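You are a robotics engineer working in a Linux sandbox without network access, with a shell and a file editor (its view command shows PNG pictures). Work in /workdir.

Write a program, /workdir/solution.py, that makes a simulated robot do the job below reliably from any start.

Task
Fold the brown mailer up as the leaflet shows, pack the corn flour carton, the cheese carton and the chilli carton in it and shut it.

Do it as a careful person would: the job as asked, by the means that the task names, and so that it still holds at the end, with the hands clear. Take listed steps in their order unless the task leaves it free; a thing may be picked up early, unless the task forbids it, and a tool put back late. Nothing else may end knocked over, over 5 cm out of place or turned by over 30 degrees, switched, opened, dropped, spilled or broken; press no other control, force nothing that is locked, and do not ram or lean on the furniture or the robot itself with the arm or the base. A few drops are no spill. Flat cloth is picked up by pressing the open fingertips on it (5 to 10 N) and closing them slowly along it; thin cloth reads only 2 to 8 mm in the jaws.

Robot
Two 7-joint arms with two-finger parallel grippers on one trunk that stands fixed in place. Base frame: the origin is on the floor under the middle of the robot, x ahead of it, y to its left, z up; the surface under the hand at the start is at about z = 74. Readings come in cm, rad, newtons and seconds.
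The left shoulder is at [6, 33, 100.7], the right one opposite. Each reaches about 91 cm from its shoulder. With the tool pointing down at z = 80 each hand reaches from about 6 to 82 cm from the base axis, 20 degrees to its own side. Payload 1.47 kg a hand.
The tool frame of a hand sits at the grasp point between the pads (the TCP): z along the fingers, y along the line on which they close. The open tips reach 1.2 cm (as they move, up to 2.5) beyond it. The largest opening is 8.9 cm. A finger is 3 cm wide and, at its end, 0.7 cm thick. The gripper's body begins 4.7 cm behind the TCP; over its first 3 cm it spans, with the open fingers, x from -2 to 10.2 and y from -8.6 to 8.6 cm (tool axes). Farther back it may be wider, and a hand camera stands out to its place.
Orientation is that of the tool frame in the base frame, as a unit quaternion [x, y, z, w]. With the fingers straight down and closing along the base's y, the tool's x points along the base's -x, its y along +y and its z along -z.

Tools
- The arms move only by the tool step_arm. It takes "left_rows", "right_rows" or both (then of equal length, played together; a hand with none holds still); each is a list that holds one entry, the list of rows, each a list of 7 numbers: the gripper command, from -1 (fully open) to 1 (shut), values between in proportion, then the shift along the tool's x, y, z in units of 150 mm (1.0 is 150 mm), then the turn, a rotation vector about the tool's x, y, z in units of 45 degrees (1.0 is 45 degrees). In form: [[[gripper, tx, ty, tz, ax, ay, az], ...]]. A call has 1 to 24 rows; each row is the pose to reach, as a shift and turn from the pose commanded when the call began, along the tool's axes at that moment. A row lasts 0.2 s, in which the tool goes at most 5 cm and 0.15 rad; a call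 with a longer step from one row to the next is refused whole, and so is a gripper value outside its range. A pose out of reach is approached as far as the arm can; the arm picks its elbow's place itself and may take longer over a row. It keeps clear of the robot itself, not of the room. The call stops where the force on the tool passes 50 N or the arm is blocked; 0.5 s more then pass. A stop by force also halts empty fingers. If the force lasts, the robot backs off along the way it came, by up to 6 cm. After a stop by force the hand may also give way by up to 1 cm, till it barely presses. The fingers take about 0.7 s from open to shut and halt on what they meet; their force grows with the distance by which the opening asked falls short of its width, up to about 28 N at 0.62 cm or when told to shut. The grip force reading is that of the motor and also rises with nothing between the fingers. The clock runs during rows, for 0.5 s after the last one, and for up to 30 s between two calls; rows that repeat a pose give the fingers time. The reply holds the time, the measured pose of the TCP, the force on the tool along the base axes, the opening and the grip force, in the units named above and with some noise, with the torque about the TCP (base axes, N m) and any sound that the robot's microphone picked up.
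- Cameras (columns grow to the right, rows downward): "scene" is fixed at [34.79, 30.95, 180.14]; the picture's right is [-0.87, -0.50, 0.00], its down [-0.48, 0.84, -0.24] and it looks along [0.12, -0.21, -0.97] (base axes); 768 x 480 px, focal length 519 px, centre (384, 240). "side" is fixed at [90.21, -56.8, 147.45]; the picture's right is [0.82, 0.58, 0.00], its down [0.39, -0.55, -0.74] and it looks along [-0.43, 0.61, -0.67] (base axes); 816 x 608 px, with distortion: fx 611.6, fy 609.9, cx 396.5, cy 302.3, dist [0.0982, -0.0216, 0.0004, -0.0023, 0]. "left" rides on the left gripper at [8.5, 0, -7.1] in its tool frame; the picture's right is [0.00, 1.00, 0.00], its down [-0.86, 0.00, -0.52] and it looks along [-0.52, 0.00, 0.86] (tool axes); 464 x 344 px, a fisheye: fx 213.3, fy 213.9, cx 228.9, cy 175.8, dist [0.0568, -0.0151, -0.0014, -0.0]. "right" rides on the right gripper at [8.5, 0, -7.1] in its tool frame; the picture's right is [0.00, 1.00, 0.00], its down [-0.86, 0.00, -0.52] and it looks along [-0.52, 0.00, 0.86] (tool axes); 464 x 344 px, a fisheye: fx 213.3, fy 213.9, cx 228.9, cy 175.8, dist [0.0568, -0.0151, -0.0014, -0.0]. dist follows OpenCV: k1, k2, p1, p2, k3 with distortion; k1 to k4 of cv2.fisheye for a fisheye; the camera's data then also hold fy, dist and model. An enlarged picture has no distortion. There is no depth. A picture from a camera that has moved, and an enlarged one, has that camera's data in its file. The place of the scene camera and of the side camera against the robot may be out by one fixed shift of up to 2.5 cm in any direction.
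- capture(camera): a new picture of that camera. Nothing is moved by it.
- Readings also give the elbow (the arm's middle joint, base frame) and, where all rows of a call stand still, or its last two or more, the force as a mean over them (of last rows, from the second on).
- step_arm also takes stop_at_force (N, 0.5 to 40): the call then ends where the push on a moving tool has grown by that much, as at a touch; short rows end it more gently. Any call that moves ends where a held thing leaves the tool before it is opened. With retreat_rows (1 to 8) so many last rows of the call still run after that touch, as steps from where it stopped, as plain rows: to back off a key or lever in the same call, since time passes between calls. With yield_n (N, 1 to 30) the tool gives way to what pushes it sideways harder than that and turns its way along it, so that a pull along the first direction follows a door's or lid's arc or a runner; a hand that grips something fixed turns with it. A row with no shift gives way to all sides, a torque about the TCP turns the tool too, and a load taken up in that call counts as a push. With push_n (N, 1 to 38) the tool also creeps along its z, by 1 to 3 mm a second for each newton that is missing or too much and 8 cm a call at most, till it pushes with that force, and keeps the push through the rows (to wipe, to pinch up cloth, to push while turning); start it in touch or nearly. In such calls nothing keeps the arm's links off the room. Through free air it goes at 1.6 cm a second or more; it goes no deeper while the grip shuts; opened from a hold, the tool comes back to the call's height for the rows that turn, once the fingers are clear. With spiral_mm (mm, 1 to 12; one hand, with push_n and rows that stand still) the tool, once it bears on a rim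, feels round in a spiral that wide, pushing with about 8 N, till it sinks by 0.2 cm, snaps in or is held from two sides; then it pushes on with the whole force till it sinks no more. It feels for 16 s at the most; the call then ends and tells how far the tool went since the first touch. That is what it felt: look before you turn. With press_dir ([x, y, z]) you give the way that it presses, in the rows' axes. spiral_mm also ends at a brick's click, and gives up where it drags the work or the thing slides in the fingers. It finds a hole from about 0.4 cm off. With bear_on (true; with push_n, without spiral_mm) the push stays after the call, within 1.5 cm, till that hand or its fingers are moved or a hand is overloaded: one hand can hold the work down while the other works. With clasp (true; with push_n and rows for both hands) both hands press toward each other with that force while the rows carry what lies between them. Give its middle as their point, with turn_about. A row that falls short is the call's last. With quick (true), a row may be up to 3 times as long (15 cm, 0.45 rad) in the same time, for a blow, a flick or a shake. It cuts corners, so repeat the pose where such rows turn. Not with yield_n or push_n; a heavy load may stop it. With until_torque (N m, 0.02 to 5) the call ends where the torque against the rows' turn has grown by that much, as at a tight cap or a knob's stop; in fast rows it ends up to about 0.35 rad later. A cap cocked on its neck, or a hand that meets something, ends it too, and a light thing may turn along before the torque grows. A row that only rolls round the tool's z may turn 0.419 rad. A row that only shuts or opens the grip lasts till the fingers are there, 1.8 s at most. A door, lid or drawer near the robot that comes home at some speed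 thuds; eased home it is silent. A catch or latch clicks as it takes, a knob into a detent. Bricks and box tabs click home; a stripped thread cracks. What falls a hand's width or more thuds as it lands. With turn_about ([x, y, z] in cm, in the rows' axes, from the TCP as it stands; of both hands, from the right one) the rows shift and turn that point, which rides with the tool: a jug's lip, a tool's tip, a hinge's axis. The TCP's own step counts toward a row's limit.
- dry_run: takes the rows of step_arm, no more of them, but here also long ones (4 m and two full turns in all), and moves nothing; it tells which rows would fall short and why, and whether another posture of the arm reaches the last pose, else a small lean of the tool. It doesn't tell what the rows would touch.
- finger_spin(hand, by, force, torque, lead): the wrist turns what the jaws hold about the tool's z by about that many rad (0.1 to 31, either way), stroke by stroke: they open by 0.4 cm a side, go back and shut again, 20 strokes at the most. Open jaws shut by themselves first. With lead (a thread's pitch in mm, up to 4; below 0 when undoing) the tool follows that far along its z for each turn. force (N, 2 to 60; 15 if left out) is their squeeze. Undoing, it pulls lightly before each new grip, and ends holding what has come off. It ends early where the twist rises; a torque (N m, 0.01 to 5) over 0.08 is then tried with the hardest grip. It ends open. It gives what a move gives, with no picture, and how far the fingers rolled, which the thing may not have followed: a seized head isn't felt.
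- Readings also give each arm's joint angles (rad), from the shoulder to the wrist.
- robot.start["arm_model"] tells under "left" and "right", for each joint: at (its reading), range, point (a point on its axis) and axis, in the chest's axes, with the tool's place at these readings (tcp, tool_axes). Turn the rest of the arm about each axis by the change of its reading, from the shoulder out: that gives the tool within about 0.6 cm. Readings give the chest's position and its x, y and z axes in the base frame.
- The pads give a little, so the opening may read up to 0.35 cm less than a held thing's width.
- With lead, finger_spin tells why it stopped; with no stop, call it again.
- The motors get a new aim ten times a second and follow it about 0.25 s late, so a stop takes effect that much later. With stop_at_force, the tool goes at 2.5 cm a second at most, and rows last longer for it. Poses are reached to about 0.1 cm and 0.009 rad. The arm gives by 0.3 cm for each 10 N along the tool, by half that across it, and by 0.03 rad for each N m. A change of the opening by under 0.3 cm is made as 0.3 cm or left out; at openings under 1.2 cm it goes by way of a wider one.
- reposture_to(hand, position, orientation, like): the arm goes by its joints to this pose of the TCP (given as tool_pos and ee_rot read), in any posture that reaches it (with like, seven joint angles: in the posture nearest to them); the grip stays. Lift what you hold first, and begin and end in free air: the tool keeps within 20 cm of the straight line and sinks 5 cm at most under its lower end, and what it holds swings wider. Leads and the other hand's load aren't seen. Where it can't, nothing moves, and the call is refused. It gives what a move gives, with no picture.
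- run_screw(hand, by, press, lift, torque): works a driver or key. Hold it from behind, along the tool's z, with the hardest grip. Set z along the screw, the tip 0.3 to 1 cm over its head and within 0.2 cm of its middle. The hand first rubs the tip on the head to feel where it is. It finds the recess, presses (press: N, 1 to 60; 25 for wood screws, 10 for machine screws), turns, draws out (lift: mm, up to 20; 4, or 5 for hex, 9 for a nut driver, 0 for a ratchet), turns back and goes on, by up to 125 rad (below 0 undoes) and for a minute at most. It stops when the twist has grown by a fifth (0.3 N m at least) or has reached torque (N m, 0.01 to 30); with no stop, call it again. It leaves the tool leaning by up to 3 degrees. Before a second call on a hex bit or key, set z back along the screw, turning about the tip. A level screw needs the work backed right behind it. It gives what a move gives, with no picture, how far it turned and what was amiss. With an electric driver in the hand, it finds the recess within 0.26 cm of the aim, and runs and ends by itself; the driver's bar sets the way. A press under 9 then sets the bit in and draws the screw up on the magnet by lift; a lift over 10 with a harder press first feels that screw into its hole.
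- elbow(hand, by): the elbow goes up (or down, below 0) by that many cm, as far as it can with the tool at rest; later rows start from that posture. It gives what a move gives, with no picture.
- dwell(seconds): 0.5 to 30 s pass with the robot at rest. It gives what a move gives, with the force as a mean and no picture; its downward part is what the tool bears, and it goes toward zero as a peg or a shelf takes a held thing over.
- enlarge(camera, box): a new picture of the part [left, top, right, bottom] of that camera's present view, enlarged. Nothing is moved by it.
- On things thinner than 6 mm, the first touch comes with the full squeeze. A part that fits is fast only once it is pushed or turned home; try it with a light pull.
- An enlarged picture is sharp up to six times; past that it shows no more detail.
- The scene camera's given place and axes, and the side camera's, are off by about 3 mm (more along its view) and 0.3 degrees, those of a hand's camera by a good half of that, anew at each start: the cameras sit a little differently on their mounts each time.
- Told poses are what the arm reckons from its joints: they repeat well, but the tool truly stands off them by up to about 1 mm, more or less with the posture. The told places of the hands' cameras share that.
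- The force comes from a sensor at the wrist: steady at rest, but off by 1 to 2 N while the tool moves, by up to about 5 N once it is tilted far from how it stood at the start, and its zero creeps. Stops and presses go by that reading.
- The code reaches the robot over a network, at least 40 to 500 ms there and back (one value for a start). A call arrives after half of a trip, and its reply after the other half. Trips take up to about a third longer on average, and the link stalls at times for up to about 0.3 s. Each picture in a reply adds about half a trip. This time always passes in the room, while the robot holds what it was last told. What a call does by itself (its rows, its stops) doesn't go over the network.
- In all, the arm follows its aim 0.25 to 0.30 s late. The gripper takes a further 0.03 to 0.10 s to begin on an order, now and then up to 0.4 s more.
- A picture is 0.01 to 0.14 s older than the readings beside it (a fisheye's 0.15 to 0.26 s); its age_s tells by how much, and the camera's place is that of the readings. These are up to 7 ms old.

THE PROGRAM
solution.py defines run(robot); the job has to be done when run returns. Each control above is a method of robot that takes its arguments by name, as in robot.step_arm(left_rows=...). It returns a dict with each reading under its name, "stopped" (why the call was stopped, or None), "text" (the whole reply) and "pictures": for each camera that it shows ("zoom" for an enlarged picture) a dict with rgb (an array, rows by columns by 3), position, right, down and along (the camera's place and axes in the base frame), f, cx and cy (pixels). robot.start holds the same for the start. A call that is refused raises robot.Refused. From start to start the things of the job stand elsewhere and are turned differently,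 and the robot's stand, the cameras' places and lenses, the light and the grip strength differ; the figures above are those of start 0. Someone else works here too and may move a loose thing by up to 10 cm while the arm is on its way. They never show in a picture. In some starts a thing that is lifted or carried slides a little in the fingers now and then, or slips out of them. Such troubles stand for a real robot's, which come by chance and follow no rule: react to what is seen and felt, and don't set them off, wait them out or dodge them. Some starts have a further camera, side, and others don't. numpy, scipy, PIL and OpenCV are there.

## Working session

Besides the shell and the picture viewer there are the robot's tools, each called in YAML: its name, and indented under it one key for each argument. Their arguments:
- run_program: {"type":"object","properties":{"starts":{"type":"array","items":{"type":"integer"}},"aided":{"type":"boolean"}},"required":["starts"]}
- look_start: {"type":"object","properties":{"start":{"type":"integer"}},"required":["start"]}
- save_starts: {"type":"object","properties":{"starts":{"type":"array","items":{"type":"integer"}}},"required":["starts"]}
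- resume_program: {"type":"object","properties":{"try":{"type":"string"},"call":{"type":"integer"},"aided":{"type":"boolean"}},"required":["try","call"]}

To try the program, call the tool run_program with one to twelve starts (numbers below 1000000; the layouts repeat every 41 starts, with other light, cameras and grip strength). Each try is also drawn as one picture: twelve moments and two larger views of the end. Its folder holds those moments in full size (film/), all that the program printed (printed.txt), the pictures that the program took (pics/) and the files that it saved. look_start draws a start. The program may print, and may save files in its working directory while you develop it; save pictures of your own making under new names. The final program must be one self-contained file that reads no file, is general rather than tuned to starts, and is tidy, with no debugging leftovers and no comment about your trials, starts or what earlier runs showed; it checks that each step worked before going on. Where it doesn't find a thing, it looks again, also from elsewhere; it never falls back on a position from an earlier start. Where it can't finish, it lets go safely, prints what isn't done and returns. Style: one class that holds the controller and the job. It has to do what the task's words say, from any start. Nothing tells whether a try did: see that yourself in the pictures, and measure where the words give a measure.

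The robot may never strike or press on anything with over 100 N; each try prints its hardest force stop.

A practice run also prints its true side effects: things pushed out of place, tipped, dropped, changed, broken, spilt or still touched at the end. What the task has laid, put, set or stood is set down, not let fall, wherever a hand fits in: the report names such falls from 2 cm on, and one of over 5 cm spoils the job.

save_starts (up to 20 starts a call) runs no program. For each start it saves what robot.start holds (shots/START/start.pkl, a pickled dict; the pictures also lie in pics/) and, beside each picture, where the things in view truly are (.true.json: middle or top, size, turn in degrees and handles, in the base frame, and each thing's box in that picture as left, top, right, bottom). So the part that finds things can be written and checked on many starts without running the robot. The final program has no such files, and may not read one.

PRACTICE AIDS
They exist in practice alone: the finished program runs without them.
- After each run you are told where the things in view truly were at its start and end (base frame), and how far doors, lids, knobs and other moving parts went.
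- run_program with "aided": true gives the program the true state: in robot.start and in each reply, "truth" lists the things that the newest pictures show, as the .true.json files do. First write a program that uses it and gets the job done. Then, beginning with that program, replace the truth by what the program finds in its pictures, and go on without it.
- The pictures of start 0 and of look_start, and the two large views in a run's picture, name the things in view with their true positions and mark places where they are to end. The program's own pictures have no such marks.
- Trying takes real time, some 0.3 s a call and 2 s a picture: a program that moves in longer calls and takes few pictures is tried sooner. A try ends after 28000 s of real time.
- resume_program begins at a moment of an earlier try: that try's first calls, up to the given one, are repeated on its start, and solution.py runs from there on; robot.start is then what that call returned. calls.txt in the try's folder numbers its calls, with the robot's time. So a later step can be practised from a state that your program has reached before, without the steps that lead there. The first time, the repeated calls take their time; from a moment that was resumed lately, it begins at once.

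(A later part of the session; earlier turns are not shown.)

```bash
cd /workdir && cat src/c_vision.py
```

```text
    # ---------------------------------------------------------------- shapes

    @staticmethod
    def dense(corners):
        """An outline with a point about every centimetre."""
        corners = np.asarray(corners, float)
        return np.concatenate([np.linspace(a, b, max(1, round(np.linalg.norm(b - a))), endpoint=False)
                               for a, b in zip(corners, np.roll(corners, -1, 0))])

    def cut_blank(self):
        panels = {}
        for name, (parent, crease, axis, half) in self.MIDDLE_PANELS.items():
            panels[name] = (parent, crease, axis, half + [(-x, y) for x, y in half[::-1]])
        for hand, side in self.SIDE.items():
            for name, (parent, crease, outline) in self.SIDE_PANELS.items():
                parent = parent if parent in self.MIDDLE_PANELS else f'{hand} {parent}'
                panels[f'{hand} {name}'] = (parent, (side * crease, 0), -side * Y, [(side * x, y) for x, y in outline])
        return {name: (parent, vec(*crease, 0), axis, self.dense([(x, y, 0) for x, y in outline]))
                for name, (parent, crease, axis, outline) in panels.items()}

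    def mailer_faces(self, angles):
        """For each panel, the outlines of its two faces in the mailer's frame."""
        frames, faces = {None: (np.eye(3), self.HALF_CARD * Z)}, {}
        for name, (parent, crease, axis, outline) in self.panels.items():
            turn, shift = frames[parent]
            own = turn @ rot(axis, angles[name])
            frames[name] = own, shift + (turn - own) @ crease
            faces[name] = np.stack([(outline + k * self.HALF_CARD * Z) @ own.T + frames[name][1] for k in (-1, 1)])
        return faces

    def carton_faces(self, name):
        length, width, height = self.CARTONS[name]
        foot = vec((1, 1, 0), (-1, 1, 0), (-1, -1, 0), (1, -1, 0)) * (length / 2, width / 2, 0)
        sides = [[a, b, b + height * Z, a + height * Z] for a, b in zip(foot, np.roll(foot, 1, 0))]
        return {k: np.stack([self.dense(corners)] * 2) for k, corners in enumerate([foot + height * Z] + sides)}

    def placed(self, points, pose):
        return points @ rot(Z, pose[2]).T + (pose[0], pose[1], self.table)

    # ---------------------------------------------------------------- seeing

    def view(self, hand):
        """A new picture from the hand's camera, with each pixel's hue and colour strength."""
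        view = dict(self.robot.capture(camera=hand)['pictures'][hand])
        rgb = cv2.GaussianBlur(view['rgb'].astype(np.float32), (0, 0), 0.7)
        log = np.log(rgb + 6)
        chroma = log[..., :2] - log[..., 1:]
        view['lit'] = rgb.max(2) > 42
        view['lit'][int(0.88 * len(rgb)):] = False
        if hand not in self.grey:
            grey = vec(-0.03, 0.04)
            for radius in (0.18, 0.12, 0.08, 0.06):
                grey = np.median(chroma[view['lit'] & (np.linalg.norm(chroma - grey, axis=2) < radius)], 0)
            self.grey[hand] = grey
        a, b = np.moveaxis(chroma - self.grey[hand], 2, 0)
        view['hue'], view['strength'] = np.degrees(np.arctan2(b, a)), np.hypot(a, b)
        return view

    def tint(self, view, colour):
        """How much of the colour each pixel has, from 0 to 1."""
        hue, spread, low, high = self.COLOURS[colour]
        near = np.clip((spread + 3 - abs(wrap(view['hue'] - hue))) / 6, 0, 1)
        return np.float32(near * np.clip((view['strength'] - low) / (high - low), 0, 1) * view['lit'])

    @staticmethod
    def project(view, points):
        rays = (points - view['position']) @ np.column_stack([view['right'], view['down'], view['along']])
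        radius = np.hypot(rays[..., 0], rays[..., 1]) + 1e-9
        angle = np.minimum(np.arctan2(radius, rays[..., 2]), 1.6)
        scale = angle * np.polyval([*view['dist'][::-1], 1], angle * angle) / radius
        return rays[..., :2] * scale[..., None] * (view['f'], view['fy']) + (view['cx'], view['cy'])

    @staticmethod
    def sample(image, pixels):
        flat = np.float32(pixels).reshape(-1, pixels.shape[-2], 2)
        return cv2.remap(np.float32(image), flat, None, cv2.INTER_LINEAR).reshape(pixels.shape[:-1])

    def silhouette(self, view, faces, pose):
        mask = np.zeros(view['lit'].shape, np.uint8)
        for face in faces.values():
            for outline in self.project(view, self.placed(face, pose)):
                cv2.fillPoly(mask, [np.int32(outline * 8)], 1, shift=3)
        return mask

    def search(self, faces, colour, views, guess, spans, steps):
        """The pose within spans of the guess at which the shape best covers the colour."""
        rims = [face.mean(0) for face in faces.values()]
        inner = np.concatenate([rim.mean(0) + k * (rim - rim.mean(0)) for rim in rims for k in (0.5, 0.85)])
        plan = np.zeros((160, 160), np.uint8)
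        for rim in rims:
            cv2.fillPoly(plan, [np.int32(rim[:, :2] * 2 + 80.5)], 1)
        ring = np.argwhere(cv2.dilate(plan, np.ones((13, 13))) > cv2.dilate(plan, np.ones((7, 7))))
        outer = np.column_stack([(ring[:, ::-1] - 80) / 2, np.zeros(len(ring))])
        inner, outer = (points[np.linspace(0, len(points) - 1, 70).astype(int)] for points in (inner, outer))
        xs, ys, yaws = (at + np.arange(-span, span + 1e-6, step) for at, span, step in zip(guess, spans, steps))
        shifts = np.stack(np.meshgrid(xs, ys, [0], indexing='ij'), -1).reshape(-1, 1, 3)
        scores = np.zeros((len(yaws), len(shifts)))
        for view in views:
            hidden = self.sample(self.silhouette(view, faces, guess), self.project(view, self.placed(outer, guess)))
            weights = np.concatenate([np.ones(len(inner)), hidden - 1]) / len(inner)
            tint = self.tint(view, colour)
            for k, yaw in enumerate(yaws):
                points = self.placed(np.concatenate([inner, outer]), (0, 0, yaw)) + shifts
                scores[k] += self.sample(tint, self.project(view, points)) @ weights
        k, at = np.unravel_index(scores.argmax(), scores.shape)
        return vec(*shifts[at, 0, :2], yaws[k]), scores.max()

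    def match_rim(self, view, tint, faces, pose, reach):
        """Points of the shape's silhouette: their indices, normals, offsets to the seen rim and its clarity."""
        mask = self.silhouette(view, faces, pose)
        outlines = [self.project(view, self.placed(face, pose)) for face in faces.values()]
        pixels = np.concatenate(outlines, 1)
        along = np.concatenate([np.roll(o[0], -1, 0) - np.roll(o[0], 1, 0) for o in outlines])
        normals = along[:, ::-1] * (1, -1) / (np.linalg.norm(along, axis=1, keepdims=True) + 1e-9)
        normals = np.concatenate([normals, -normals])
        index = np.tile(np.arange(len(along)), 2)
        layer = (pixels[:, index] * normals).sum(2).argmax(0)
        pixels = pixels[layer, index]
        covered = self.sample(mask, pixels[:, None] + normals[:, None] * vec(-3, 2, 5)[:, None])
        steps = np.arange(-reach - 4, reach + 5)
        lines = pixels[:, None] + normals[:, None] * steps[:, None]
        lit = self.sample(view['lit'], lines)
        keep = (covered[:, 0] > 0.5) & (covered[:, 1:].max(1) < 0.2) & (lit[:, reach + 1:reach + 8].min(1) > 0.9)
        if not keep.any():
            return np.zeros(0, int), np.zeros(0, int), np.zeros((0, 2)), np.zeros(0), np.zeros(0)
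        drop = cv2.filter2D(self.sample(tint, lines[keep]), -1, vec(1, 1, 1, 0, -1, -1, -1)[None] / 3)
        drop *= cv2.erode(lit[keep], np.ones((1, 7)))
        best = 4 + (drop * np.exp(-0.3 * (steps / reach) ** 2))[:, 4:-4].argmax(1)
        before, clarity, after = (drop[np.arange(len(best)), best + k] for k in (-1, 0, 1))
        offset = steps[best] + np.clip((after - before) / (2 * (2 * clarity - before - after) + 1e-6), -1, 1)
        return layer[keep], index[keep], normals[keep], offset, clarity

    def fit(self, build, start, doubt, colour, views, reaches=(14, 9, 6, 4, 3)):
        """Fits a shape's silhouette to the pictures.

        The first three values are its pose and build() makes its faces from the others. Returns the
        values and the share of the silhouette in view that lies on a rim of the colour.
        """
        def points(values):
            return self.placed(np.concatenate(list(build(values[3:]).values()), 1), values)

        values, doubt = np.array(start, float), np.asarray(doubt, float)
        tints = [self.tint(view, colour) for view in views]
        for reach in reaches:
            trials = np.stack([points(values + 0.1 * step) for step in [0 * values, *np.eye(len(values))]])
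            slopes, offsets, clear = [], [], []
            for view, tint in zip(views, tints):
                layer, index, normals, offset, clarity = self.match_rim(view, tint, build(values[3:]), values, reach)
                across = (self.project(view, trials[:, layer, index]) * normals).sum(2)
                slopes.append((across[1:] - across[0]).T / 0.1)
                offsets.append(offset)
                clear.append(clarity > 0.35)
            slopes, offsets, clear = (np.concatenate(part) for part in (slopes, offsets, clear))
            change = np.zeros(len(values))
            for _ in range(6):
                weights = clear / (1 + ((offsets - slopes @ change) / max(1, reach / 3)) ** 2)
                normal = slopes.T @ (slopes * weights[:, None]) / 4 + np.diag(doubt ** -2)
                change = np.linalg.solve(normal, slopes.T @ (offsets * weights) / 4 + (start - values) / doubt ** 2)
            values += change
        on_rim = clear & (abs(offsets - slopes @ change) < 2)
        return values, on_rim.sum() / max(len(on_rim), 20)

    def find_edge(self, views):
        """How far ahead the table begins."""
        xs = np.arange(14, 56, 0.25)
        grid = np.stack(np.meshgrid(xs, np.arange(-44, 45, 2.0), [self.table], indexing='ij'), -1)[:, :, 0]
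        rise = np.zeros(len(xs) - 8)
        for view in views:
            pixels = self.project(view, grid)
            top = self.sample(np.maximum(view['lit'] & (view['strength'] < 0.13), self.tint(view, 'card')), pixels)
            seen = self.sample(view['lit'], pixels) > 0.9
            rise += ((top[8:] - top[:-8]) * seen[8:] * seen[:-8]).sum(1)
        return xs[4 + np.convolve(rise, np.ones(7), 'same').argmax()]
```

```bash
cd /workdir && sed -n 1,330p src/d_job.py
```

```text
    # ---------------------------------------------------------------- finding the things

    def upright(self, hand, inward=0.0):
        """Fingers down in the base frame, the camera turned inward from the robot's side."""
        return rot(Z, -self.SIDE[hand] * inward) @ np.diag([-1.0, 1, -1])

    def overview(self, x, y):
        self.play({hand: [(vec(x, -side * y, self.table + 27), self.upright(hand), 0)]
                   for hand, side in self.SIDE.items()}, hold=1)
        return [self.view(hand) for hand in self.HANDS]

    def survey(self):
        for hand, side in self.SIDE.items():
            if self.reading[hand + '_joint angles'][6] > 0:
                self.reading = self.robot.reposture_to(hand=hand, position=[42.0, -26.0 * side, self.table + 30],
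                                                       orientation=[0.0, 1.0, 0.0, 0.0], like=self.ELBOW_UP)
                self.sync(hand)
        views = []
        for x, y in ((35, 22), (50, 34), (45, 14)):
            views += self.overview(x, y)
            self.edge = self.edge or self.find_edge(views)
            faces = self.mailer_faces(self.angles)
            guess, _ = self.search(faces, 'card', views, (self.edge + 18, 4, 0), (20, 28, 180), (2, 2, 6))
            self.pose, share = self.fit(lambda _: faces, guess, (3, 3, 8), 'card', views)
            if all([share > 0.6] + [self.find_carton(name, views) for name in self.CARTONS]):
                return
        raise RuntimeError('the mailer and the three cartons were not all found')

    def find_carton(self, name, views, near=None, span=14):
        faces = self.carton_faces(name)
        guess, spans = ((self.edge + 28, 2, 0), (26, 58, 80)) if near is None else ((*near[:2], 0), (span, span, 80))
        guess, score = self.search(faces, name, views, guess, spans, (2, 2, 20))
        pose, share = max((self.fit(lambda _: faces, guess + (0, 0, turn), (3, 3, 20), name, views, (8, 6, 4, 3))
                           for turn in (0, 45, 90, 135)), key=lambda found: found[1])
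        found = score > 0.2 and share > 0.45
        if found:
            self.cartons[name] = pose
        return found

    def locate(self, *hands):
        """Looks at the mailer and updates its pose and the angles of the panels that are free to swing."""
        def build(values):
            return self.mailer_faces({**self.angles, **dict(zip(self.loose, values))})

        def fit_from(pose):
            return self.fit(build, [*pose, *(self.angles[name] for name in self.loose)],
                            [2, 2, 6, *self.loose.values()], 'card', views, (20, 14, 14, 9, 6, 4, 3))

        views = [self.view(hand) for hand in hands]
        values, share = fit_from(self.pose)
        if share < 0.65:
            guess, _ = self.search(self.mailer_faces(self.angles), 'card', views, self.pose, (14, 14, 42), (2, 2, 6))
            values, share = max((values, share), fit_from(guess), key=lambda found: found[1])
        if share < 0.4:
            raise RuntimeError('the mailer was lost from sight')
        self.pose = values[:3]
        self.angles.update(zip(self.loose, values[3:]))

    def expect(self, angles, doubt=None):
        """Notes the angles that panels should now have; with a doubt, the next looks measure them."""
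        self.angles.update(angles)
        for name in angles:
            self.loose.pop(name, None)
            if doubt:
                self.loose[name] = doubt

    # ---------------------------------------------------------------- cartons

    def pick(self, name):
        """Grips the carton across its width, a little off its middle. Returns the hand."""
        width = self.CARTONS[name][1]
        for _ in range(5):
            before = self.cartons[name]
            hand = 'left' if before[1] > self.pose[1] else 'right'
            place, axes = self.grasp_pose(hand, name)
            self.play({hand: [(place + 14 * Z, axes, width + 3)]}, hold=1)
            if not self.find_carton(name, [self.view(hand)], before):
                self.stand_by(hand)
                if not self.find_carton(name, [self.view(either) for either in self.HANDS]):
                    self.find_carton(name, self.overview(self.edge + 22, 34))
                continue
            place, turned = self.grasp_pose(hand, name)
            if np.linalg.norm((self.cartons[name] - before)[:2]) > 3:
                continue
            self.play({hand: [(place + 9 * Z, turned), place + 2.5 * Z]})
            if not self.play({hand: [place]}, stop_at_force=5):
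                self.set_jaws(hand, width + 0.6, hold=1)
                self.set_jaws(hand, width - 0.3, hold=4)
                if self.holds(hand, name):
                    return hand
                self.set_jaws(hand, width + 3)
            self.play({hand: [place + 14 * Z]})
        raise RuntimeError(f'the {name} carton could not be picked up')

    def grasp_pose(self, hand, name):
        x, y, yaw = self.cartons[name]
        axes = self.upright(hand, -self.SIDE[hand] * yaw % 180)
        return vec(x, y, self.table + 0.6) + self.OFF_MIDDLE * axes[:, 0], axes

    def holds(self, hand, name):
        return self.width(hand) > self.CARTONS[name][1] - 0.2 and self.reading[hand + '_gripper_force'] > 4

    def blank_goal(self):
        """Where the flat blank is worked on: within reach, with its front wall on the table."""
        x = max(self.edge + 11.3, min(self.edge + 15.5, 47.5))
        return vec(x, ramp(x, (48, 56), (2, -9)), -90)

    def parking_cost(self, name, places):
        """Grows as a carton at these places would lie in the way of the folding or out of easy reach."""
        goal = self.blank_goal()
        rim = np.concatenate([face[0, ::2] for face in self.mailer_faces(self.angles).values()])
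        slide = self.placed(self.BLANK_MIDDLE, goal) - self.placed(self.BLANK_MIDDLE, self.pose)
        swept = np.concatenate([self.placed(rim, self.pose) + k * slide for k in np.linspace(0, 1, 5)])[:, :2]
        others = np.array([pose[:2] for other, pose in self.cartons.items() if other != name])
        to_blank, to_others = (np.linalg.norm(places[:, None] - things, axis=2).min(1) for things in (swept, others))
        reach = np.hypot(places[:, 0] - 6, abs(places[:, 1]) - 33)
        lacks = (36 - abs(places[:, 1] - goal[1]), 8 - to_blank, 12 - to_others, reach - 64, 27 - reach)
        return np.maximum(lacks, 0).sum(0)

    def clear_table(self):
        """Puts the cartons that lie in the way of the folding aside."""
        for name in sorted(self.CARTONS, key=lambda name: -abs(self.cartons[name][1])):
            for _ in range(4):
                here = self.cartons[name][:2]
                ys = np.arange(32, 50 if here[1] > self.pose[1] else 45) * np.sign(here[1] - self.pose[1])
                places = np.stack(np.meshgrid(np.arange(self.edge + 8, self.edge + 38, 2), ys), -1).reshape(-1, 2)
                costs = self.parking_cost(name, places)
                if self.parking_cost(name, here[None])[0] < costs.min() + 1:
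                    break
                self.park(name, places[(costs + 0.02 * np.linalg.norm(places - here, axis=1)).argmin()])

    def park(self, name, where):
        hand = self.pick(name)
        axes = self.upright(hand, 20)
        place = vec(*where, self.table + 0.6) + self.OFF_MIDDLE * axes[:, 0]
        self.play({hand: [self.tip(hand) + 3.2 * Z, (place + 3.2 * Z, axes), place + 1.2 * Z]}, speed=14)
        if self.holds(hand, name):
            self.play({hand: [place - 0.1 * Z]}, stop_at_force=3)
            self.cartons[name] = vec(*where, -self.SIDE[hand] * 20)
        self.set_jaws(hand, self.CARTONS[name][1] + 3)
        self.play({hand: [place + 18 * Z]}, hold=1)
        view = self.view(hand)
        self.find_carton(name, [view], where) or self.find_carton(name, [view])

    def pack(self, name, across):
        """Lays the carton in the box, this far to the right of its middle."""
        width = self.CARTONS[name][1]
        for _ in range(4):
            for hand in self.HANDS:
                self.stand_by(hand)
            self.locate(*self.HANDS)
            hand = self.pick(name)
            x = self.SIDE[hand] * across
            over = vec(np.clip(x, -2.3, 2.3), -0.6, 9)
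            self.shift(hand, 3.2 * Z)
            self.move(hand, (vec(21, -0.6, 3.8), self.ACROSS), speed=14)
            if self.holds(hand, name):
                self.move(hand, vec(18, -0.6, 9), over, speed=14)
            if not self.holds(hand, name):
                self.shift(hand, 8 * Z)
                continue
            self.move(hand, over * (1, 1, 0) + 0.5 * Z, stop_at_force=3)
            if self.at(hand)[2] > 1.7:
                self.move(hand, over, vec(18, -0.6, 9), vec(24, -0.6, 2))
                self.move(hand, vec(24, -0.6, 0.3), stop_at_force=3)
                self.set_jaws(hand, width + 3)
                self.cartons[name] = vec(*self.tip(hand)[:2], self.pose[2] + 90)
                self.shift(hand, 14 * Z)
                continue
            self.set_jaws(hand, width + 0.8)
            self.move(hand, over * (1, 1, 0) + 5 * Z)
            if abs(x) > 2.3:
                self.slide_aside(hand, over[0], x, width)
            self.move(hand, self.at(hand) * (1, 0, 0) + vec(0, -1.2, 13))
            self.stand_by(hand)
            return
        raise RuntimeError(f'the {name} carton could not be laid in the box')

    def slide_aside(self, hand, now, goal, width):
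        way = np.sign(goal - now)
        behind = now - way * (width / 2 + 1.7)
        self.move(hand, (vec(behind, -0.2, 5), None, 0), vec(behind, -0.2, 1.4), hold=1)
        self.move(hand, vec(goal - way * (width / 2 + 0.65), -0.2, 1.4), speed=6)
        self.shift(hand, vec(-0.5 * way, -0.5, 3))

    # ---------------------------------------------------------------- sliding the blank

    def slide_blank(self, goal):
        """Slides and turns the blank on the table under both hands' fingertips, stroke by stroke."""
        for _ in range(12):
            self.locate(*self.HANDS)
            turn = wrap(goal[2] - self.pose[2])
            travel = self.placed(self.BLANK_MIDDLE, goal) - self.placed(self.BLANK_MIDDLE, self.pose)
            if abs(turn) < 3 and np.linalg.norm(travel) < 1.2:
                return
            turn = 0 if abs(turn) > 40 and np.linalg.norm(travel) > 6 else np.clip(1.1 * turn, -44, 44)
            pivot, middle = self.placed(1.5 * Y, self.pose), self.placed(self.BLANK_MIDDLE, self.pose)
            starts = {hand: (pivot - rot(Z, -turn / 2) @ Y * 11 * side, rot(Z, -turn / 2) @ self.upright(hand, 24))
                      for hand, side in self.SIDE.items()}
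            self.play({hand: [(place + 16 * Z, axes, self.OPEN), place - 0.3 * Z] for hand, (place, axes) in starts.items()})
            self.play({hand: [None] for hand in self.HANDS}, hold=6, push_n=10)
            self.play({hand: [(middle + rot(Z, k * turn) @ (self.tip(hand) - middle) + 1.1 * k * travel,
                               rot(Z, k * turn) @ self.axes[hand]) for k in np.linspace(0.25, 1, 4)]
                       for hand in self.HANDS}, speed=6, hold=1, push_n=10)
            turned = middle + rot(Z, 0.9 * turn) @ (self.placed(0 * Y, self.pose) - middle) + travel
            self.pose = vec(*turned[:2], self.pose[2] + 0.9 * turn)
            self.play({hand: [self.tip(hand) + 10 * Z,
                              (vec(max(self.pose[0], 38), self.pose[1] - 22 * side, self.table + 22), self.upright(hand), 0)]
                       for hand, side in self.SIDE.items()}, hold=1)
        raise RuntimeError('the blank could not be slid into place')

    # ---------------------------------------------------------------- front and back wall

    def hold_base(self, hand, x, opening):
        self.bear_on(hand, x, 0.5, rot(X, 5) @ self.ACROSS, opening)

    def hold_flap(self, hand):
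        self.bear_on(hand, 20.5, 0, rot(Y, 35) @ self.ALONG, self.OPEN)

    def let_up(self, hand):
        self.shift(hand, vec(0, -1, 13))
        self.stand_by(hand)

    def raise_lid(self, hand):
        """Leaves the hand pinching its wing of the lid, with the lid and the back wall upright."""
        holder = self.OTHER[hand]
        for squeeze in (7, 8, 9, 9):
            self.hold_base(holder, 2, self.OPEN)
            self.stand_by(hand)
            self.locate(hand)
            if self.peel(hand, squeeze) and self.scoop_lid(hand):
                self.expect({'back': 90, 'lid': 0}, 4)
                return
            self.shift(hand, vec(4, 0, 8))
            self.stand_by(hand)
            self.let_up(holder)
            self.expect({'back': 6}, 8)
            self.locate(*self.HANDS)
        raise RuntimeError('the lid could not be lifted off the table')

    def peel(self, hand, squeeze):
        """Lifts the lid by friction on its wing's far edge, so that the back crease takes a first set."""
        slant = rot(Z, -19.5)
        outward, axes = slant @ Y, slant @ rot(Z, 2) @ rot(X, -3.5) @ self.ALONG
        pad = axes @ self.far_pad(self.OPEN, 0.2, 1.35)
        edge = vec(12.4, 23.7, 0) - 1.35 * slant @ X
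        self.move(hand, (edge + 1.2 * outward + 8 * Z - pad, axes, self.OPEN), edge + 1.2 * outward + Z - pad, hold=3)
        free = self.force(hand)
        self.move(hand, edge + 1.2 * outward - 0.5 * Z - pad, speed=1, stop_at_force=2)
        edge[2] = (self.at(hand) + pad)[2] - 0.02
        gap, push = 0.8, 0
        while push < squeeze - 1.2:
            gap -= 0.2 if push < 2 else 0.15
            if gap < -1.4:
                return False
            self.move(hand, edge + gap * outward - pad, hold=3)
            push = (self.force(hand) - free) @ outward
        crease = vec(0, 6.4, edge[2])
        arm = edge + gap * outward - crease
        for last in (12, 24, 36, 48):
            self.move(hand, *[crease + rot(X, a) @ (arm - 0.15 * min(1, a / 12) * Y) - pad
                              for a in np.linspace(last - 10, last, 6)], hold=3)
            push = (self.force(hand) - free) @ rot(X, last) @ outward
            if push < 1:
                break
        self.shift(hand, vec(0, 2, 2))
        return last > 24

    def scoop_lid(self, hand):
        """Gets a finger under the lifted wing, swings the lid upright and pinches the wing."""
        def pose(angle, radius, opening=self.OPEN):
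            late = ramp(angle, (25, 75), (0, 1))
            axes = rot(Z, 17 * (1 - late)) @ rot(Y, 45 * late) @ self.ALONG
            contact = vec(11.8 + 2.4 * late, 6.4, 0.15) + rot(X, angle) @ Y * (radius - 1.3 * late)
            return contact - axes @ self.far_pad(opening, 2.7 + 0.7 * late, 1.5 * (1 - late)), axes, opening

        place, axes, _ = pose(11, 19)
        self.move(hand, (place + 6 * Z, axes), place, hold=3)
        free = self.force(hand)
        for radius in np.arange(18.2, 16, -0.2):
            self.move(hand, pose(11, radius), hold=3)
            if (self.force(hand) - free)[1] > 2.5:
                break
        else:
            return False
        self.move(hand, *[pose(a, radius) for a in (14, 17, 20, *range(25, 91, 5))], speed=12, hold=1)
        self.move(hand, *[pose(90, radius, opening) for opening in (7, 5, 3, 1.5, 0)], hold=4)
        return self.pinches_card(hand)

    def pinches_card(self, hand):
        return 0.12 < self.width(hand) < 0.7

    def start_front_crease(self, hand):
        """Holds the front wall down and lifts the rest of the blank by the pinched wing."""
        holder = self.OTHER[hand]
        self.let_up(holder)
        self.locate(holder)
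        self.bear_on(holder, 4, -9.4, self.ACROSS, self.OPEN, 20)
        start = self.at(hand)
        arc = [start + 12.6 * (rot(X, a) @ Y - Y) for a in range(0, 69, 4)]
        self.move(hand, *arc[1:], *arc[:7:-1], speed=12, hold=1)
        self.shift(holder, vec(1, -3, 6), vec(12, 0, 12))
        self.move(hand, *arc[6::-2], speed=8, hold=1)
        self.stand_by(holder)
        self.expect({'front': 32}, 10)
        self.locate(holder)
        self.hold_base(holder, 5, 0)
        self.set_jaws(hand, 3, hold=1)
        self.shift(hand, vec(7, 0, 7))
        self.stand_by(hand)
        self.expect({'back': 39}, 10)
        self.locate(hand)
        if min(self.angles['front'], self.angles['back']) < 15:
            raise RuntimeError('the front and back crease took no set')

    def fold_front(self, hand):
        """Folds the front wall far over the base, so that it springs back to nearly upright."""
        def pose(angle, gap=0.0):
            axes = rot(X, ramp(angle, (30, 100), (12, 0))) @ self.ACROSS
            radius = ramp(angle, (30, 70, 100, 130), (6.3, 6, 4.8, 5.4)) + gap
            contact = vec(7.3, -6.4, 0.15) + rot(-X, angle) @ vec(0, -radius, -0.15)
            return contact - axes @ vec(-1.55, 0, -ramp(angle, (30, 70, 95), (2.2, 1.5, 0))), axes

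        if self.pose[0] < 43:
            self.let_up(self.OTHER[hand])
            self.slide_blank(vec(min(45, self.edge + 23), 2, -90))
            self.hold_base(self.OTHER[hand], 5, 0)
            self.locate(hand)
        self.move(hand, vec(10, -15, 12), pose(28, 1.7))
        self.move(hand, *map(pose, range(30, 133, 6)), speed=6, hold=1)
```

```bash
cd /workdir && sed -n 330,630p src/d_job.py; cat src/z_run.py dev.py b.py
```

```text
        self.move(hand, *map(pose, range(30, 133, 6)), speed=6, hold=1)
        self.move(hand, *map(pose, range(136, 177, 4)), speed=6, stop_at_force=11)
        self.move(hand, *map(pose, np.linspace(140, 75, 8)), pose(70, 1)[0] + 9 * Z, speed=10)
        self.stand_by(hand)
        self.expect({'front': 71}, 10)

    def fold_back(self, hand):
        """The same for the back wall: first by the wing, then by the wall itself."""
        def pose(angle, inward=0.0, gap=0.0):
            axes = rot(X, -15 * inward) @ rot(Y, 45 * (1 - inward)) @ self.ALONG
            normal = rot(X, angle) @ Z
            contact = vec(12.6 - 6.4 * inward, 6.4, 0.15) + rot(X, angle) @ vec(0, 13 - 7.5 * inward, -0.15 - gap)
            depth = ramp(angle, (70, 95), (2.5, 0))
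            lead = max(normal @ axes @ vec(a, b, -depth) for a in (-1.6, 1.6) for b in (-0.65, 0.65))
            return contact - lead * normal, axes

        self.let_up(self.OTHER[hand])
        self.hold_flap(self.OTHER[hand])
        self.locate(hand)
        first = self.angles['back'] - 10
        place, axes = pose(first, gap=1)
        self.move(hand, (vec(24, 6, 18), axes), place + vec(9, 0, 4), place)
        self.move(hand, *map(pose, np.linspace(first, 120, 16)), speed=12)
        inward = [pose(120 + 5 * k, k) for k in np.linspace(0, 1, 7)]
        self.move(hand, *inward, speed=10, hold=1)
        self.move(hand, *[pose(a, 1) for a in range(130, 171, 4)], speed=6, stop_at_force=11)
        self.move(hand, pose(135, 1), *inward[::-1], *map(pose, range(112, 63, -8)), speed=15)
        self.shift(hand, vec(9, 0, 6))
        self.stand_by(hand)
        self.expect({'back': 73}, 10)
        self.locate(hand)
        if min(self.angles['front'], self.angles['back']) < 55:
            raise RuntimeError('the front and back wall do not stay up')

    # ---------------------------------------------------------------- ears and side walls

    def fold_ear(self, hand, wall):
        """Folds the ear nearly flat on its wall, so that it springs back to a right angle."""
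        end = 1 if wall == 'back' else -1
        up = rot(X, end * self.angles[wall]) @ Y * end
        inward = end * np.cross(X, up)
        crease = vec(10.5, 6.4 * end, 0.15) + 2.8 * up

        def pose(angle, gap=0.0):
            axes = rot(Z, -end * ramp(angle, (70, 160), (0, 35))) @ rot(Y, 50) @ self.ACROSS
            cos, sin = math.cos(math.radians(angle)), math.sin(math.radians(angle))
            normal = cos * inward - sin * X
            lead = 0.15 + gap + abs(normal @ axes[:, :2]) @ (1.6, 0.65)
            return crease + 4.2 * (cos * X + sin * inward) - lead * normal, axes

        place, axes = pose(-10, 1.5)
        self.move(hand, (place + vec(8, 0, 9), axes, 0), place + vec(4, 0, 3), place)
        self.move(hand, *map(pose, np.linspace(-10, 172, 17)), speed=10, hold=1)
        self.move(hand, *map(pose, np.linspace(155, 70, 6)), pose(70)[0] + vec(8, 0, 7), speed=15)
        self.expect({f'{hand} {wall} ear': 88})

    def fold_ears(self, hand):
        """Folds this hand's back ear and both ears of the other side; then rights the back wall again."""
        other = self.OTHER[hand]
        self.fold_ear(hand, 'back')
        self.stand_by(hand)
        self.hold_flap(hand)
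        self.let_up(other)
        self.expect({'back': 60}, 10)
        self.locate(other)
        self.fold_ear(other, 'front')
        self.fold_ear(other, 'back')

        def pose(angle):
            return vec(11.2, 7.15, 0.15) + rot(X, angle) @ vec(0, 10, -0.15), rot(Y, 50) @ self.ALONG

        self.move(other, (vec(23, 8, 13), pose(0)[1]), pose(35)[0] + vec(9, 0, 5), pose(35))
        self.move(other, *map(pose, np.linspace(35, 96, 8)), speed=10, hold=2)
        self.move(other, pose(80), pose(70), pose(65)[0] + vec(10, 0, 6), speed=10)
        self.stand_by(other)
        self.expect({'front': 58, 'back': 73}, 10)
        self.locate(other)

    def pinch_front(self, hand):
        """Grips the front wall from above, which sets it upright and keeps the box in place."""
        axes = rot(Y, 20) @ self.ALONG
        grip = vec(6, -6.4, 3)
        lean = vec(0, -4 * math.cos(math.radians(self.angles['front'])), 0)
        opening = ramp(self.angles['front'], (75, 88), (self.OPEN, 5))
        self.move(hand, (grip + lean - 13 * axes[:, 2], axes, opening), grip + lean)
        self.move(hand, *[(grip + k * lean, None, k * opening) for k in np.linspace(0.85, 0, 7)], hold=4)
        if not self.pinches_card(hand):
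            raise RuntimeError('the front wall could not be gripped')
        self.expect({'front': 90})

    def let_go_front(self, hand):
        self.set_jaws(hand, 4, hold=2)
        self.shift(hand, vec(3, 0, 9))

    def roll_pose(self, outer, inner):
        """Jaws astride the side flap, with its outer wall and its inner wall at these angles."""
        def ray(angle):
            return rot(-Y, angle) @ X

        knee = vec(10.82, 0, 0.15) + 6.51 * ray(outer) + 0.68 * ray(outer + inner / 2)
        contact = knee + ramp(inner, (90, 150), (4.4, 5.8)) * ray(outer + inner) + 0.15 * ray(outer + inner - 90)
        tilt = rot(Y, ramp(inner, (0, 60, 90, 135, 180), (45, 45, 36, 14, 0)))
        across = tilt @ X
        contact = contact + across * 0.65 * np.clip(-4 * ray(outer + inner + 90) @ across, 0, 1)
        opening = np.clip((10.97 - contact[0]) / across[0], 0, min(ramp(inner, (0, 60), (0, 7)), 8.5))
        return contact + across * opening / 2 - tilt @ Z * self.shortening(opening), tilt @ self.ACROSS, opening

    def raise_side(self, hand):
        """The holder tips the box so that a finger gets under the side flap, which it then stands up."""
        holder = self.OTHER[hand]
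        place, axes = self.at(holder), rot(Y, 20) @ self.ALONG
        heel, tip = 10.9 * X, rot(Y, 8)
        self.move(hand, (vec(28, -2, 14), rot(Y, 45) @ self.ACROSS, 0), vec(28, 0, 2))
        self.move(holder, (heel + tip @ (place - heel), tip @ axes), hold=1)
        self.move(hand, vec(22.3, 0, 1.8), speed=8)
        self.move(holder, (place, axes), hold=1)
        self.move(hand, *[self.roll_pose(a, 0) for a in range(20, 91, 7)], speed=10, hold=1)
        self.move(hand, *[self.roll_pose(90, a) for a in range(10, 61, 10)], speed=8, hold=1)

    def clamp_ears(self, hand):
        """Presses on this side's two ears and draws them together, which stands both their walls up."""
        self.let_go_front(hand)
        self.move(hand, (vec(10.7, -2, 12), self.ALONG, self.OPEN), vec(10.7, 0, 9), vec(10.7, 0, 6.8))
        self.move(hand, None, hold=6, push_n=8)
        self.move(hand, *[(None, None, opening) for opening in (8, 7, 6, 5, 4, 3, 2.3) for _ in range(3)], hold=2, push_n=8)

    def lock_side(self, hand):
        """Rolls the inner wall in, squeezes the double wall and presses its tabs home."""
        self.move(hand, *[self.roll_pose(90, a) for a in range(70, 161, 10)], speed=8, hold=1)
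        self.move(hand, (vec(10.1, 0, 1.25), self.ACROSS, 1.8), (vec(10.48, 0, 1.4), None, 0), hold=4)
        self.set_jaws(hand, 2.5, hold=2)
        self.move(hand, vec(10.4, 0, 8.5), (None, None, 0), vec(10.2, 0, 7.6), hold=1)
        self.move(hand, None, hold=10, push_n=20)
        height = self.at(hand)[2]
        self.shift(hand, 6 * Z)
        self.stand_by(hand)
        if abs(height - 6.7) > 0.6:
            raise RuntimeError(f'the {hand} side wall did not lock')
        self.expect({f'{hand} outer': 90, f'{hand} top': 92, f'{hand} inner': 87, 'front': 90, 'back': 90})

    def first_side(self, hand):
        holder = self.OTHER[hand]
        self.pinch_front(holder)
        self.let_up(hand)
        self.locate(hand)
        self.fold_ear(hand, 'front')
        self.raise_side(hand)
        self.clamp_ears(holder)
        self.lock_side(hand)
        self.shift(holder, vec(1, 0, 7))
        self.stand_by(holder)

    def second_side(self, hand):
        holder = self.OTHER[hand]
        self.locate(*self.HANDS)
        self.pinch_front(holder)
        self.locate(hand)
        self.fold_ear(hand, 'front')
        self.fold_ear(hand, 'back')
        self.raise_side(hand)
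        self.lock_side(hand)
        self.let_go_front(holder)
        self.stand_by(holder)

    # ---------------------------------------------------------------- the lid

    def lid_corner(self, lid):
        """The crease between lid and tuck; the lid's angle is 0 upright and 90 shut."""
        return vec(0, 6.4, 6.67) + rot(X, lid) @ Z * 12.43

    def crease_tuck(self, hand):
        """Pinches the tuck and turns it far over, while the lid leans back to spare the wrist."""
        slanted = rot(Y, 55) @ self.ALONG

        def pose(tuck, lid=0.0, gap=0.0):
            turn = rot(X, tuck + lid)
            return self.lid_corner(lid) + 5 * X + turn @ (3.2 * Z - gap * slanted[:, 2]), turn @ slanted

        lid = self.angles['lid']
        self.move(hand, vec(24, -2, 28), (*pose(0, lid, 9), 6), pose(0, lid), (*pose(0), 0), hold=4)
        if not self.pinches_card(hand):
            raise RuntimeError('the tuck could not be gripped')
        self.move(hand, *[pose(a, ramp(a, (50, 128), (0, -30))) for a in np.linspace(0, 128, 16)], speed=12, hold=1)
        self.move(hand, *[pose(a, ramp(a, (70, 128), (4, -30))) for a in np.linspace(128, 70, 7)], (None, None, 3), hold=2)
        self.move(hand, pose(70, 0, 7))
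        self.expect({'tuck': 65}, 10)

    def crease_wing(self, hand):
        """Folds the wing nearly flat on the lid between the jaws, so that it springs back to a right angle."""
        axes = rot(Y, 72) @ self.ALONG

        def pose(angle, gap=0.0):
            cos, sin = math.cos(math.radians(angle)), math.sin(math.radians(angle))
            contact = vec(9.68, 6.4, 12.9) + 4.1 * vec(cos, -sin, 0) + (0.15 + gap) * vec(sin, cos, 0)
            contact += vec(0.5 * sin, 0.65 * np.clip(4 * cos, 0, 1), 0)
            opening = max(0, 6.55 + ramp(angle, (90, 150), (0.6, 0)) - contact[1])
            return contact + Y * opening / 2 + axes[:, 2] * self.shortening(opening), axes, opening

        place = pose(-12, 0.8)[0]
        self.move(hand, (place + vec(10, 0, 6), axes, 0), place)
        self.move(hand, *map(pose, np.linspace(-12, 168, 17)), speed=8, hold=3)
        self.move(hand, *map(pose, np.linspace(155, 75, 6)), pose(75)[0] + vec(9, 0, 3), speed=10)
        self.stand_by(hand)
        self.expect({f'{hand} wing': 88}, 8)

    def crease_flaps(self):
        for hand in ('right', 'left'):
            holder = self.OTHER[hand]
            self.locate(*self.HANDS)
            self.pinch_front(holder)
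            self.locate(hand)
            if hand == 'right':
                self.crease_tuck(hand)
            self.crease_wing(hand)
            self.let_go_front(holder)
            self.stand_by(holder)

    def corner_pose(self, lid, tuck, radius, slack=0.0, opening=None):
        """Jaws astride the lid's corner: one fingertip on the lid, the other at this radius on the tuck."""
        tilt = max(0, lid - 43)
        rear, slope = math.radians(lid - tilt), math.radians(lid - tilt + tuck - 90)
        depth = radius * math.sin(slope) - 0.15 * math.cos(slope)
        back = max(depth, 0) * math.tan(rear) + 0.15 / math.cos(rear) + slack
        opening = opening or back + radius * math.cos(slope) + 0.15 * math.sin(slope)
        place = self.lid_corner(lid) + rot(X, tilt) @ vec(0, back - opening / 2, -depth - self.shortening(opening))
        return place, rot(X, tilt) @ self.ALONG, opening

    def shut(self, hand):
        """Carries the lid down by its corner with the tuck bent in, then presses it home."""
        def carried(lid, opening=None):
            stages = (6, 30, 45, 73)
            return self.corner_pose(lid, ramp(lid, stages, (92, 122, 125, 125)), ramp(lid, stages, (4.7, 4, 3.4, 3.1)),
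                                    opening=opening)

        def pushed(lid, tilt, radius):
            axes = rot(X, tilt) @ self.ALONG
            return vec(0, 6.4, 6.67) + rot(X, lid) @ vec(0, 0.15, radius) - axes @ self.far_pad(7.5, 0), axes

        self.locate(*self.HANDS)
        place, axes, opening = self.corner_pose(0, 62, 4.7, 1.8)
        self.move(hand, (vec(20, -3, 29), axes, opening), place + 6 * Z, place)
        self.move(hand, self.corner_pose(3, 78, 4.7, 0.8), self.corner_pose(6, 92, 4.7, 0.3), speed=5, hold=1)
        self.move(hand, *map(carried, np.linspace(10, 73, 15)), speed=6, hold=2)
        self.move(hand, carried(73, 6), carried(73, 7.5), speed=4, hold=1)
        self.move(hand, pushed(76, 20, 8.2), pushed(82, 8, 8.6), pushed(88, 3, 9), speed=5, hold=1)
        self.move(hand, None, hold=8, push_n=10)
        self.shift(hand, 12 * Z, speed=8)
        self.stand_by(hand)
        self.expect({'lid': 90}, 15)
        self.expect({'tuck': 90, 'left wing': 90, 'right wing': 90})
        self.locate(*self.HANDS)
        if self.angles['lid'] < 82:
            raise RuntimeError('the lid does not stay shut')

    # ---------------------------------------------------------------- the job

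    def steps(self):
        return [
            ('finding the things', self.survey),
            ('putting the cartons aside', self.clear_table),
            ('turning the blank', lambda: self.slide_blank(self.blank_goal())),
            ('raising the lid', lambda: self.raise_lid('right')),
            ('creasing the front wall', lambda: self.start_front_crease('right')),
            ('folding the front wall', lambda: self.fold_front('right')),
            ('folding the back wall', lambda: self.fold_back('right')),
            ('folding the ears', lambda: self.fold_ears('right')),
            ('rolling the right side wall', lambda: self.first_side('right')),
            ('rolling the left side wall', lambda: self.second_side('left')),
            ('packing the corn flour', lambda: self.pack('corn flour', -6.1)),
            ('packing the cheese', lambda: self.pack('cheese', 6.3)),
            ('packing the chilli', lambda: self.pack('chilli', 0.2)),
            ('folding the tuck and the wings', self.crease_flaps),
            ('shutting the lid', lambda: self.shut('right')),
        ]

    def let_go(self):
        for hand in self.HANDS:
            try:
                self.sync(hand)
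                self.set_jaws(hand, min(self.OPEN, self.width(hand) + 2))
                self.play({hand: [self.tip(hand) - 8 * self.axes[hand][:, 2]]}, speed=8)
            except (RuntimeError, self.robot.Refused) as trouble:
                print(f'The {hand} hand could not draw back: {trouble}')

    def work(self):
        steps = self.steps()
        for done, (_, step) in enumerate(steps):
            try:
                step()
            except (RuntimeError, self.robot.Refused) as trouble:
                self.let_go()
                print(f'Gave up: {trouble}. Not done: ' + ', '.join(name for name, _ in steps[done:]) + '.')
                return
        print('The mailer is folded, packed and shut.')


def run(robot):
    MailerPacker(robot).work()
import pickle, base64, sys, traceback, time
np.set_printoptions(precision=1, suppress=True, linewidth=200)
_LOG = open('log.txt', 'w', buffering=1)
_print = print
def print(*a): _print(*a, file=_LOG)
def _ab(n): return ''.join(w[0] for w in n.split()).upper()
class Spy:
    def __init__(s, robot, base): s.r = robot; s.n = base; s.T = {}; s.start = robot.start; s.Refused = robot.Refused; s.fresh = {}; s.t = 0
    def __getattr__(s, k):
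        f = getattr(s.r, k)
        def call(**kw):
            r = f(**kw); s.n += 1; s.t = r.get('time_s', s.t)
            if k == 'capture':
                for t in r.get('truth') or []:
                    n = t['name'].replace('brown mailer ', ''); s.T[n] = s.fresh[n] = t
            return r
        return call
class Dev(MailerPacker):
    STATE = ('pose', 'angles', 'loose', 'edge', 'cartons', 'grey', 'jaws', 'table', 'packed')
    def truth(s):
        f = s.robot.fresh; s.robot.fresh = {}; m = s.robot.T.get('brown mailer')
        if not m: return ''
        return f"M{m['centre'][0]},{m['centre'][1]},{m['yaw']:.0f}" + (f" tilt{m['tilt']}" if m['tilt'] else '') + ' ' + ' '.join(f"{_ab(n)}={t['now']:.0f}" for n, t in sorted(f.items()) if 'now' in t and abs(t['now']) > 2.4)
    def snap(s, tag):
        s.robot.fresh = {}
        for c in CAMS:
            if c in s.robot.start['pictures'] or c == 'scene': s.robot.capture(camera=c)
        print(f'  [{tag} #{s.robot.n}]', s.truth())
    def play(s, ways, *a, **o):
        fr = sys._getframe(1)
        while fr.f_code.co_name in ('move', 'shift', 'set_jaws', 'stand_by', 'wrapped'): fr = fr.f_back
        who = f'{fr.f_code.co_name}:{fr.f_lineno}'; step = s.robot.step_arm; notes = []
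        def logged(**kw):
            r = step(**kw)
            notes.extend(l[:90] for l in r['text'].split('\n') if not l.startswith(('left_', 'right_', 'chest', 'time_s', 'left joints', 'right joints', 'stopped', 'stops so far', 'hardest press')))
            if r['stopped'] and 'changed by' not in r['stopped']: notes.append(r['stopped'][8:110])
            return r
        s.robot.step_arm = logged
        goal = {h: p[-1] for h, p in s.interpolate(ways, 20).items()}
        try: return super().play(ways, *a, **o)
        finally:
            del s.robot.step_arm
            for h, (p, R, w) in goal.items():
                Rm = Rotation.from_quat(s.reading[h + '_ee_rot']).as_matrix(); d = np.linalg.norm(p - s.TIP * R[:, 2] - s.reading[h + '_tool_pos']); an = math.degrees(Rotation.from_matrix(R.T @ Rm).magnitude())
                if 'push_n' not in o and 'stop_at_force' not in o and (d > .9 or an > 4): notes.append(f'SHORT {h} {d:.1f}cm {an:.0f}deg j{np.array(s.reading[h + "_joint angles"])}')
            if s.pose is not None:
                line = f"   #{s.robot.n} {who} " + ' '.join(f"{h[0]}:{s.at(h)} F{s.force(h)} w{s.width(h)}" for h in s.HANDS if h in ways or np.linalg.norm(s.force(h)) > 3)
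                _FULL.write(line + ' ' + str(notes or '') + '\n')
                if notes or fr.f_code.co_name in VERBOSE: print(line, notes or '')
            elif notes: print(who, notes)
            if fr.f_code.co_name in FILM: s.snap(who)
    def fit(s, *a, **k):
        r = super().fit(*a, **k); s.last = r; s.views = a[4]; return r
    def locate(s, *hands, **k):
        s.robot.fresh = {}; before = dict(pose=s.pose.copy(), angles=dict(s.angles), loose=dict(s.loose), grey=s.grey)
        try: return super().locate(*hands, **k)
        finally:
            m = s.robot.T.get('brown mailer'); e = ''
            if m: e = f"err {s.pose[0] - m['centre'][0]:.1f},{s.pose[1] - m['centre'][1]:.1f},{wrap(s.pose[2] - m['yaw']):.0f}"
            pickle.dump(dict(before, truth=dict(s.robot.fresh), views=[{k: v[k] for k in v if k not in ('lit', 'hue', 'strength')} for v in s.views], hands=hands), open(f'loc{s.robot.n:04d}.pkl', 'wb'))
            print(f"  loc#{s.robot.n} {e or s.pose} sh{s.last[1]:.2f}", ' '.join(f'{_ab(n)}~{s.angles[n]:.0f}' for n in s.loose), '|', s.truth())
    def find_carton(s, name, *a, **k):
        ok = super().find_carton(name, *a, **k); t = s.robot.T.get(name + ' carton'); q = s.cartons.get(name)
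        bad = t and q is not None and (np.hypot(q[0] - t['centre'][0], q[1] - t['centre'][1]) > .7 or abs(wrap(q[2] - t['yaw'], 180)) > 5)
        if not ok or bad or 'carton' in VERBOSE: print('  carton', name, ok, q, t and (t['centre'], t['yaw']))
        return ok
def run(robot):
    global _FULL
    _FULL = open('full.txt', 'w', buffering=1)
    s = Dev(Spy(robot, CALL)); t0 = time.time()
    if STATE: s.__dict__.update(pickle.loads(base64.b64decode(STATE)))
    for k, (name, step) in list(enumerate(s.steps()))[FIRST:LAST]:
        pickle.dump((s.robot.n, {n: s.__dict__[n] for n in s.STATE if n in s.__dict__}), open(f'state{k}.pkl', 'wb'))
        print(f'{k} {name} #{s.robot.n} t={s.robot.t:.0f} real={time.time() - t0:.0f}')
        try: step()
        except Exception as e:
            print('FAILED', repr(e)[:300], '' if isinstance(e, RuntimeError) else traceback.format_exc()); s.snap('fail'); s.let_go(); return
        if k == 0: print('  edge', s.edge, s.pose, s.cartons)
        if k in SNAP: s.snap('end')
    print(f'DONE #{s.robot.n} t={s.robot.t:.0f} real={time.time() - t0:.0f}')
#!/usr/bin/env python3
"""b.py final | b.py [from=TRY:STEP] [last=N] [v=a,b] [film=a,b] [snap=1,2] [cams=side,scene] [extra=file]"""
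import sys, pickle, base64, glob, ast
src = ''.join(open(f'/workdir/src/{n}.py').read() for n in ('a_head', 'b_motion', 'c_vision', 'd_job'))
if sys.argv[1:] == ['final']: src += open('/workdir/src/z_run.py').read()
else:
    o = dict(a.split('=') for a in sys.argv[1:]); call, first, state = 0, 0, ''
    if 'from' in o:
        t, k = o['from'].split(':'); d = glob.glob(f'/workdir/runs/{t}*')[0]; first = int(k)
        call, st = pickle.load(open(f'{d}/state{k}.pkl', 'rb')); state = base64.b64encode(pickle.dumps(st)).decode(); print('resume', d.split('/')[-1], call)
    L = lambda k, d='': [x for x in o.get(k, d).split(',') if x]
    src += f"CALL={call}; FIRST={first}; LAST={o.get('last')}; STATE={state!r}; VERBOSE={L('v')}; FILM={L('film')}; SNAP={[int(x) for x in L('snap')]}; CAMS={L('cams','side')}\n" + open('/workdir/dev.py').read()
    if 'extra' in o: src += open(o['extra']).read()
ast.parse(src); open('/workdir/solution.py', 'w').write(src)
```

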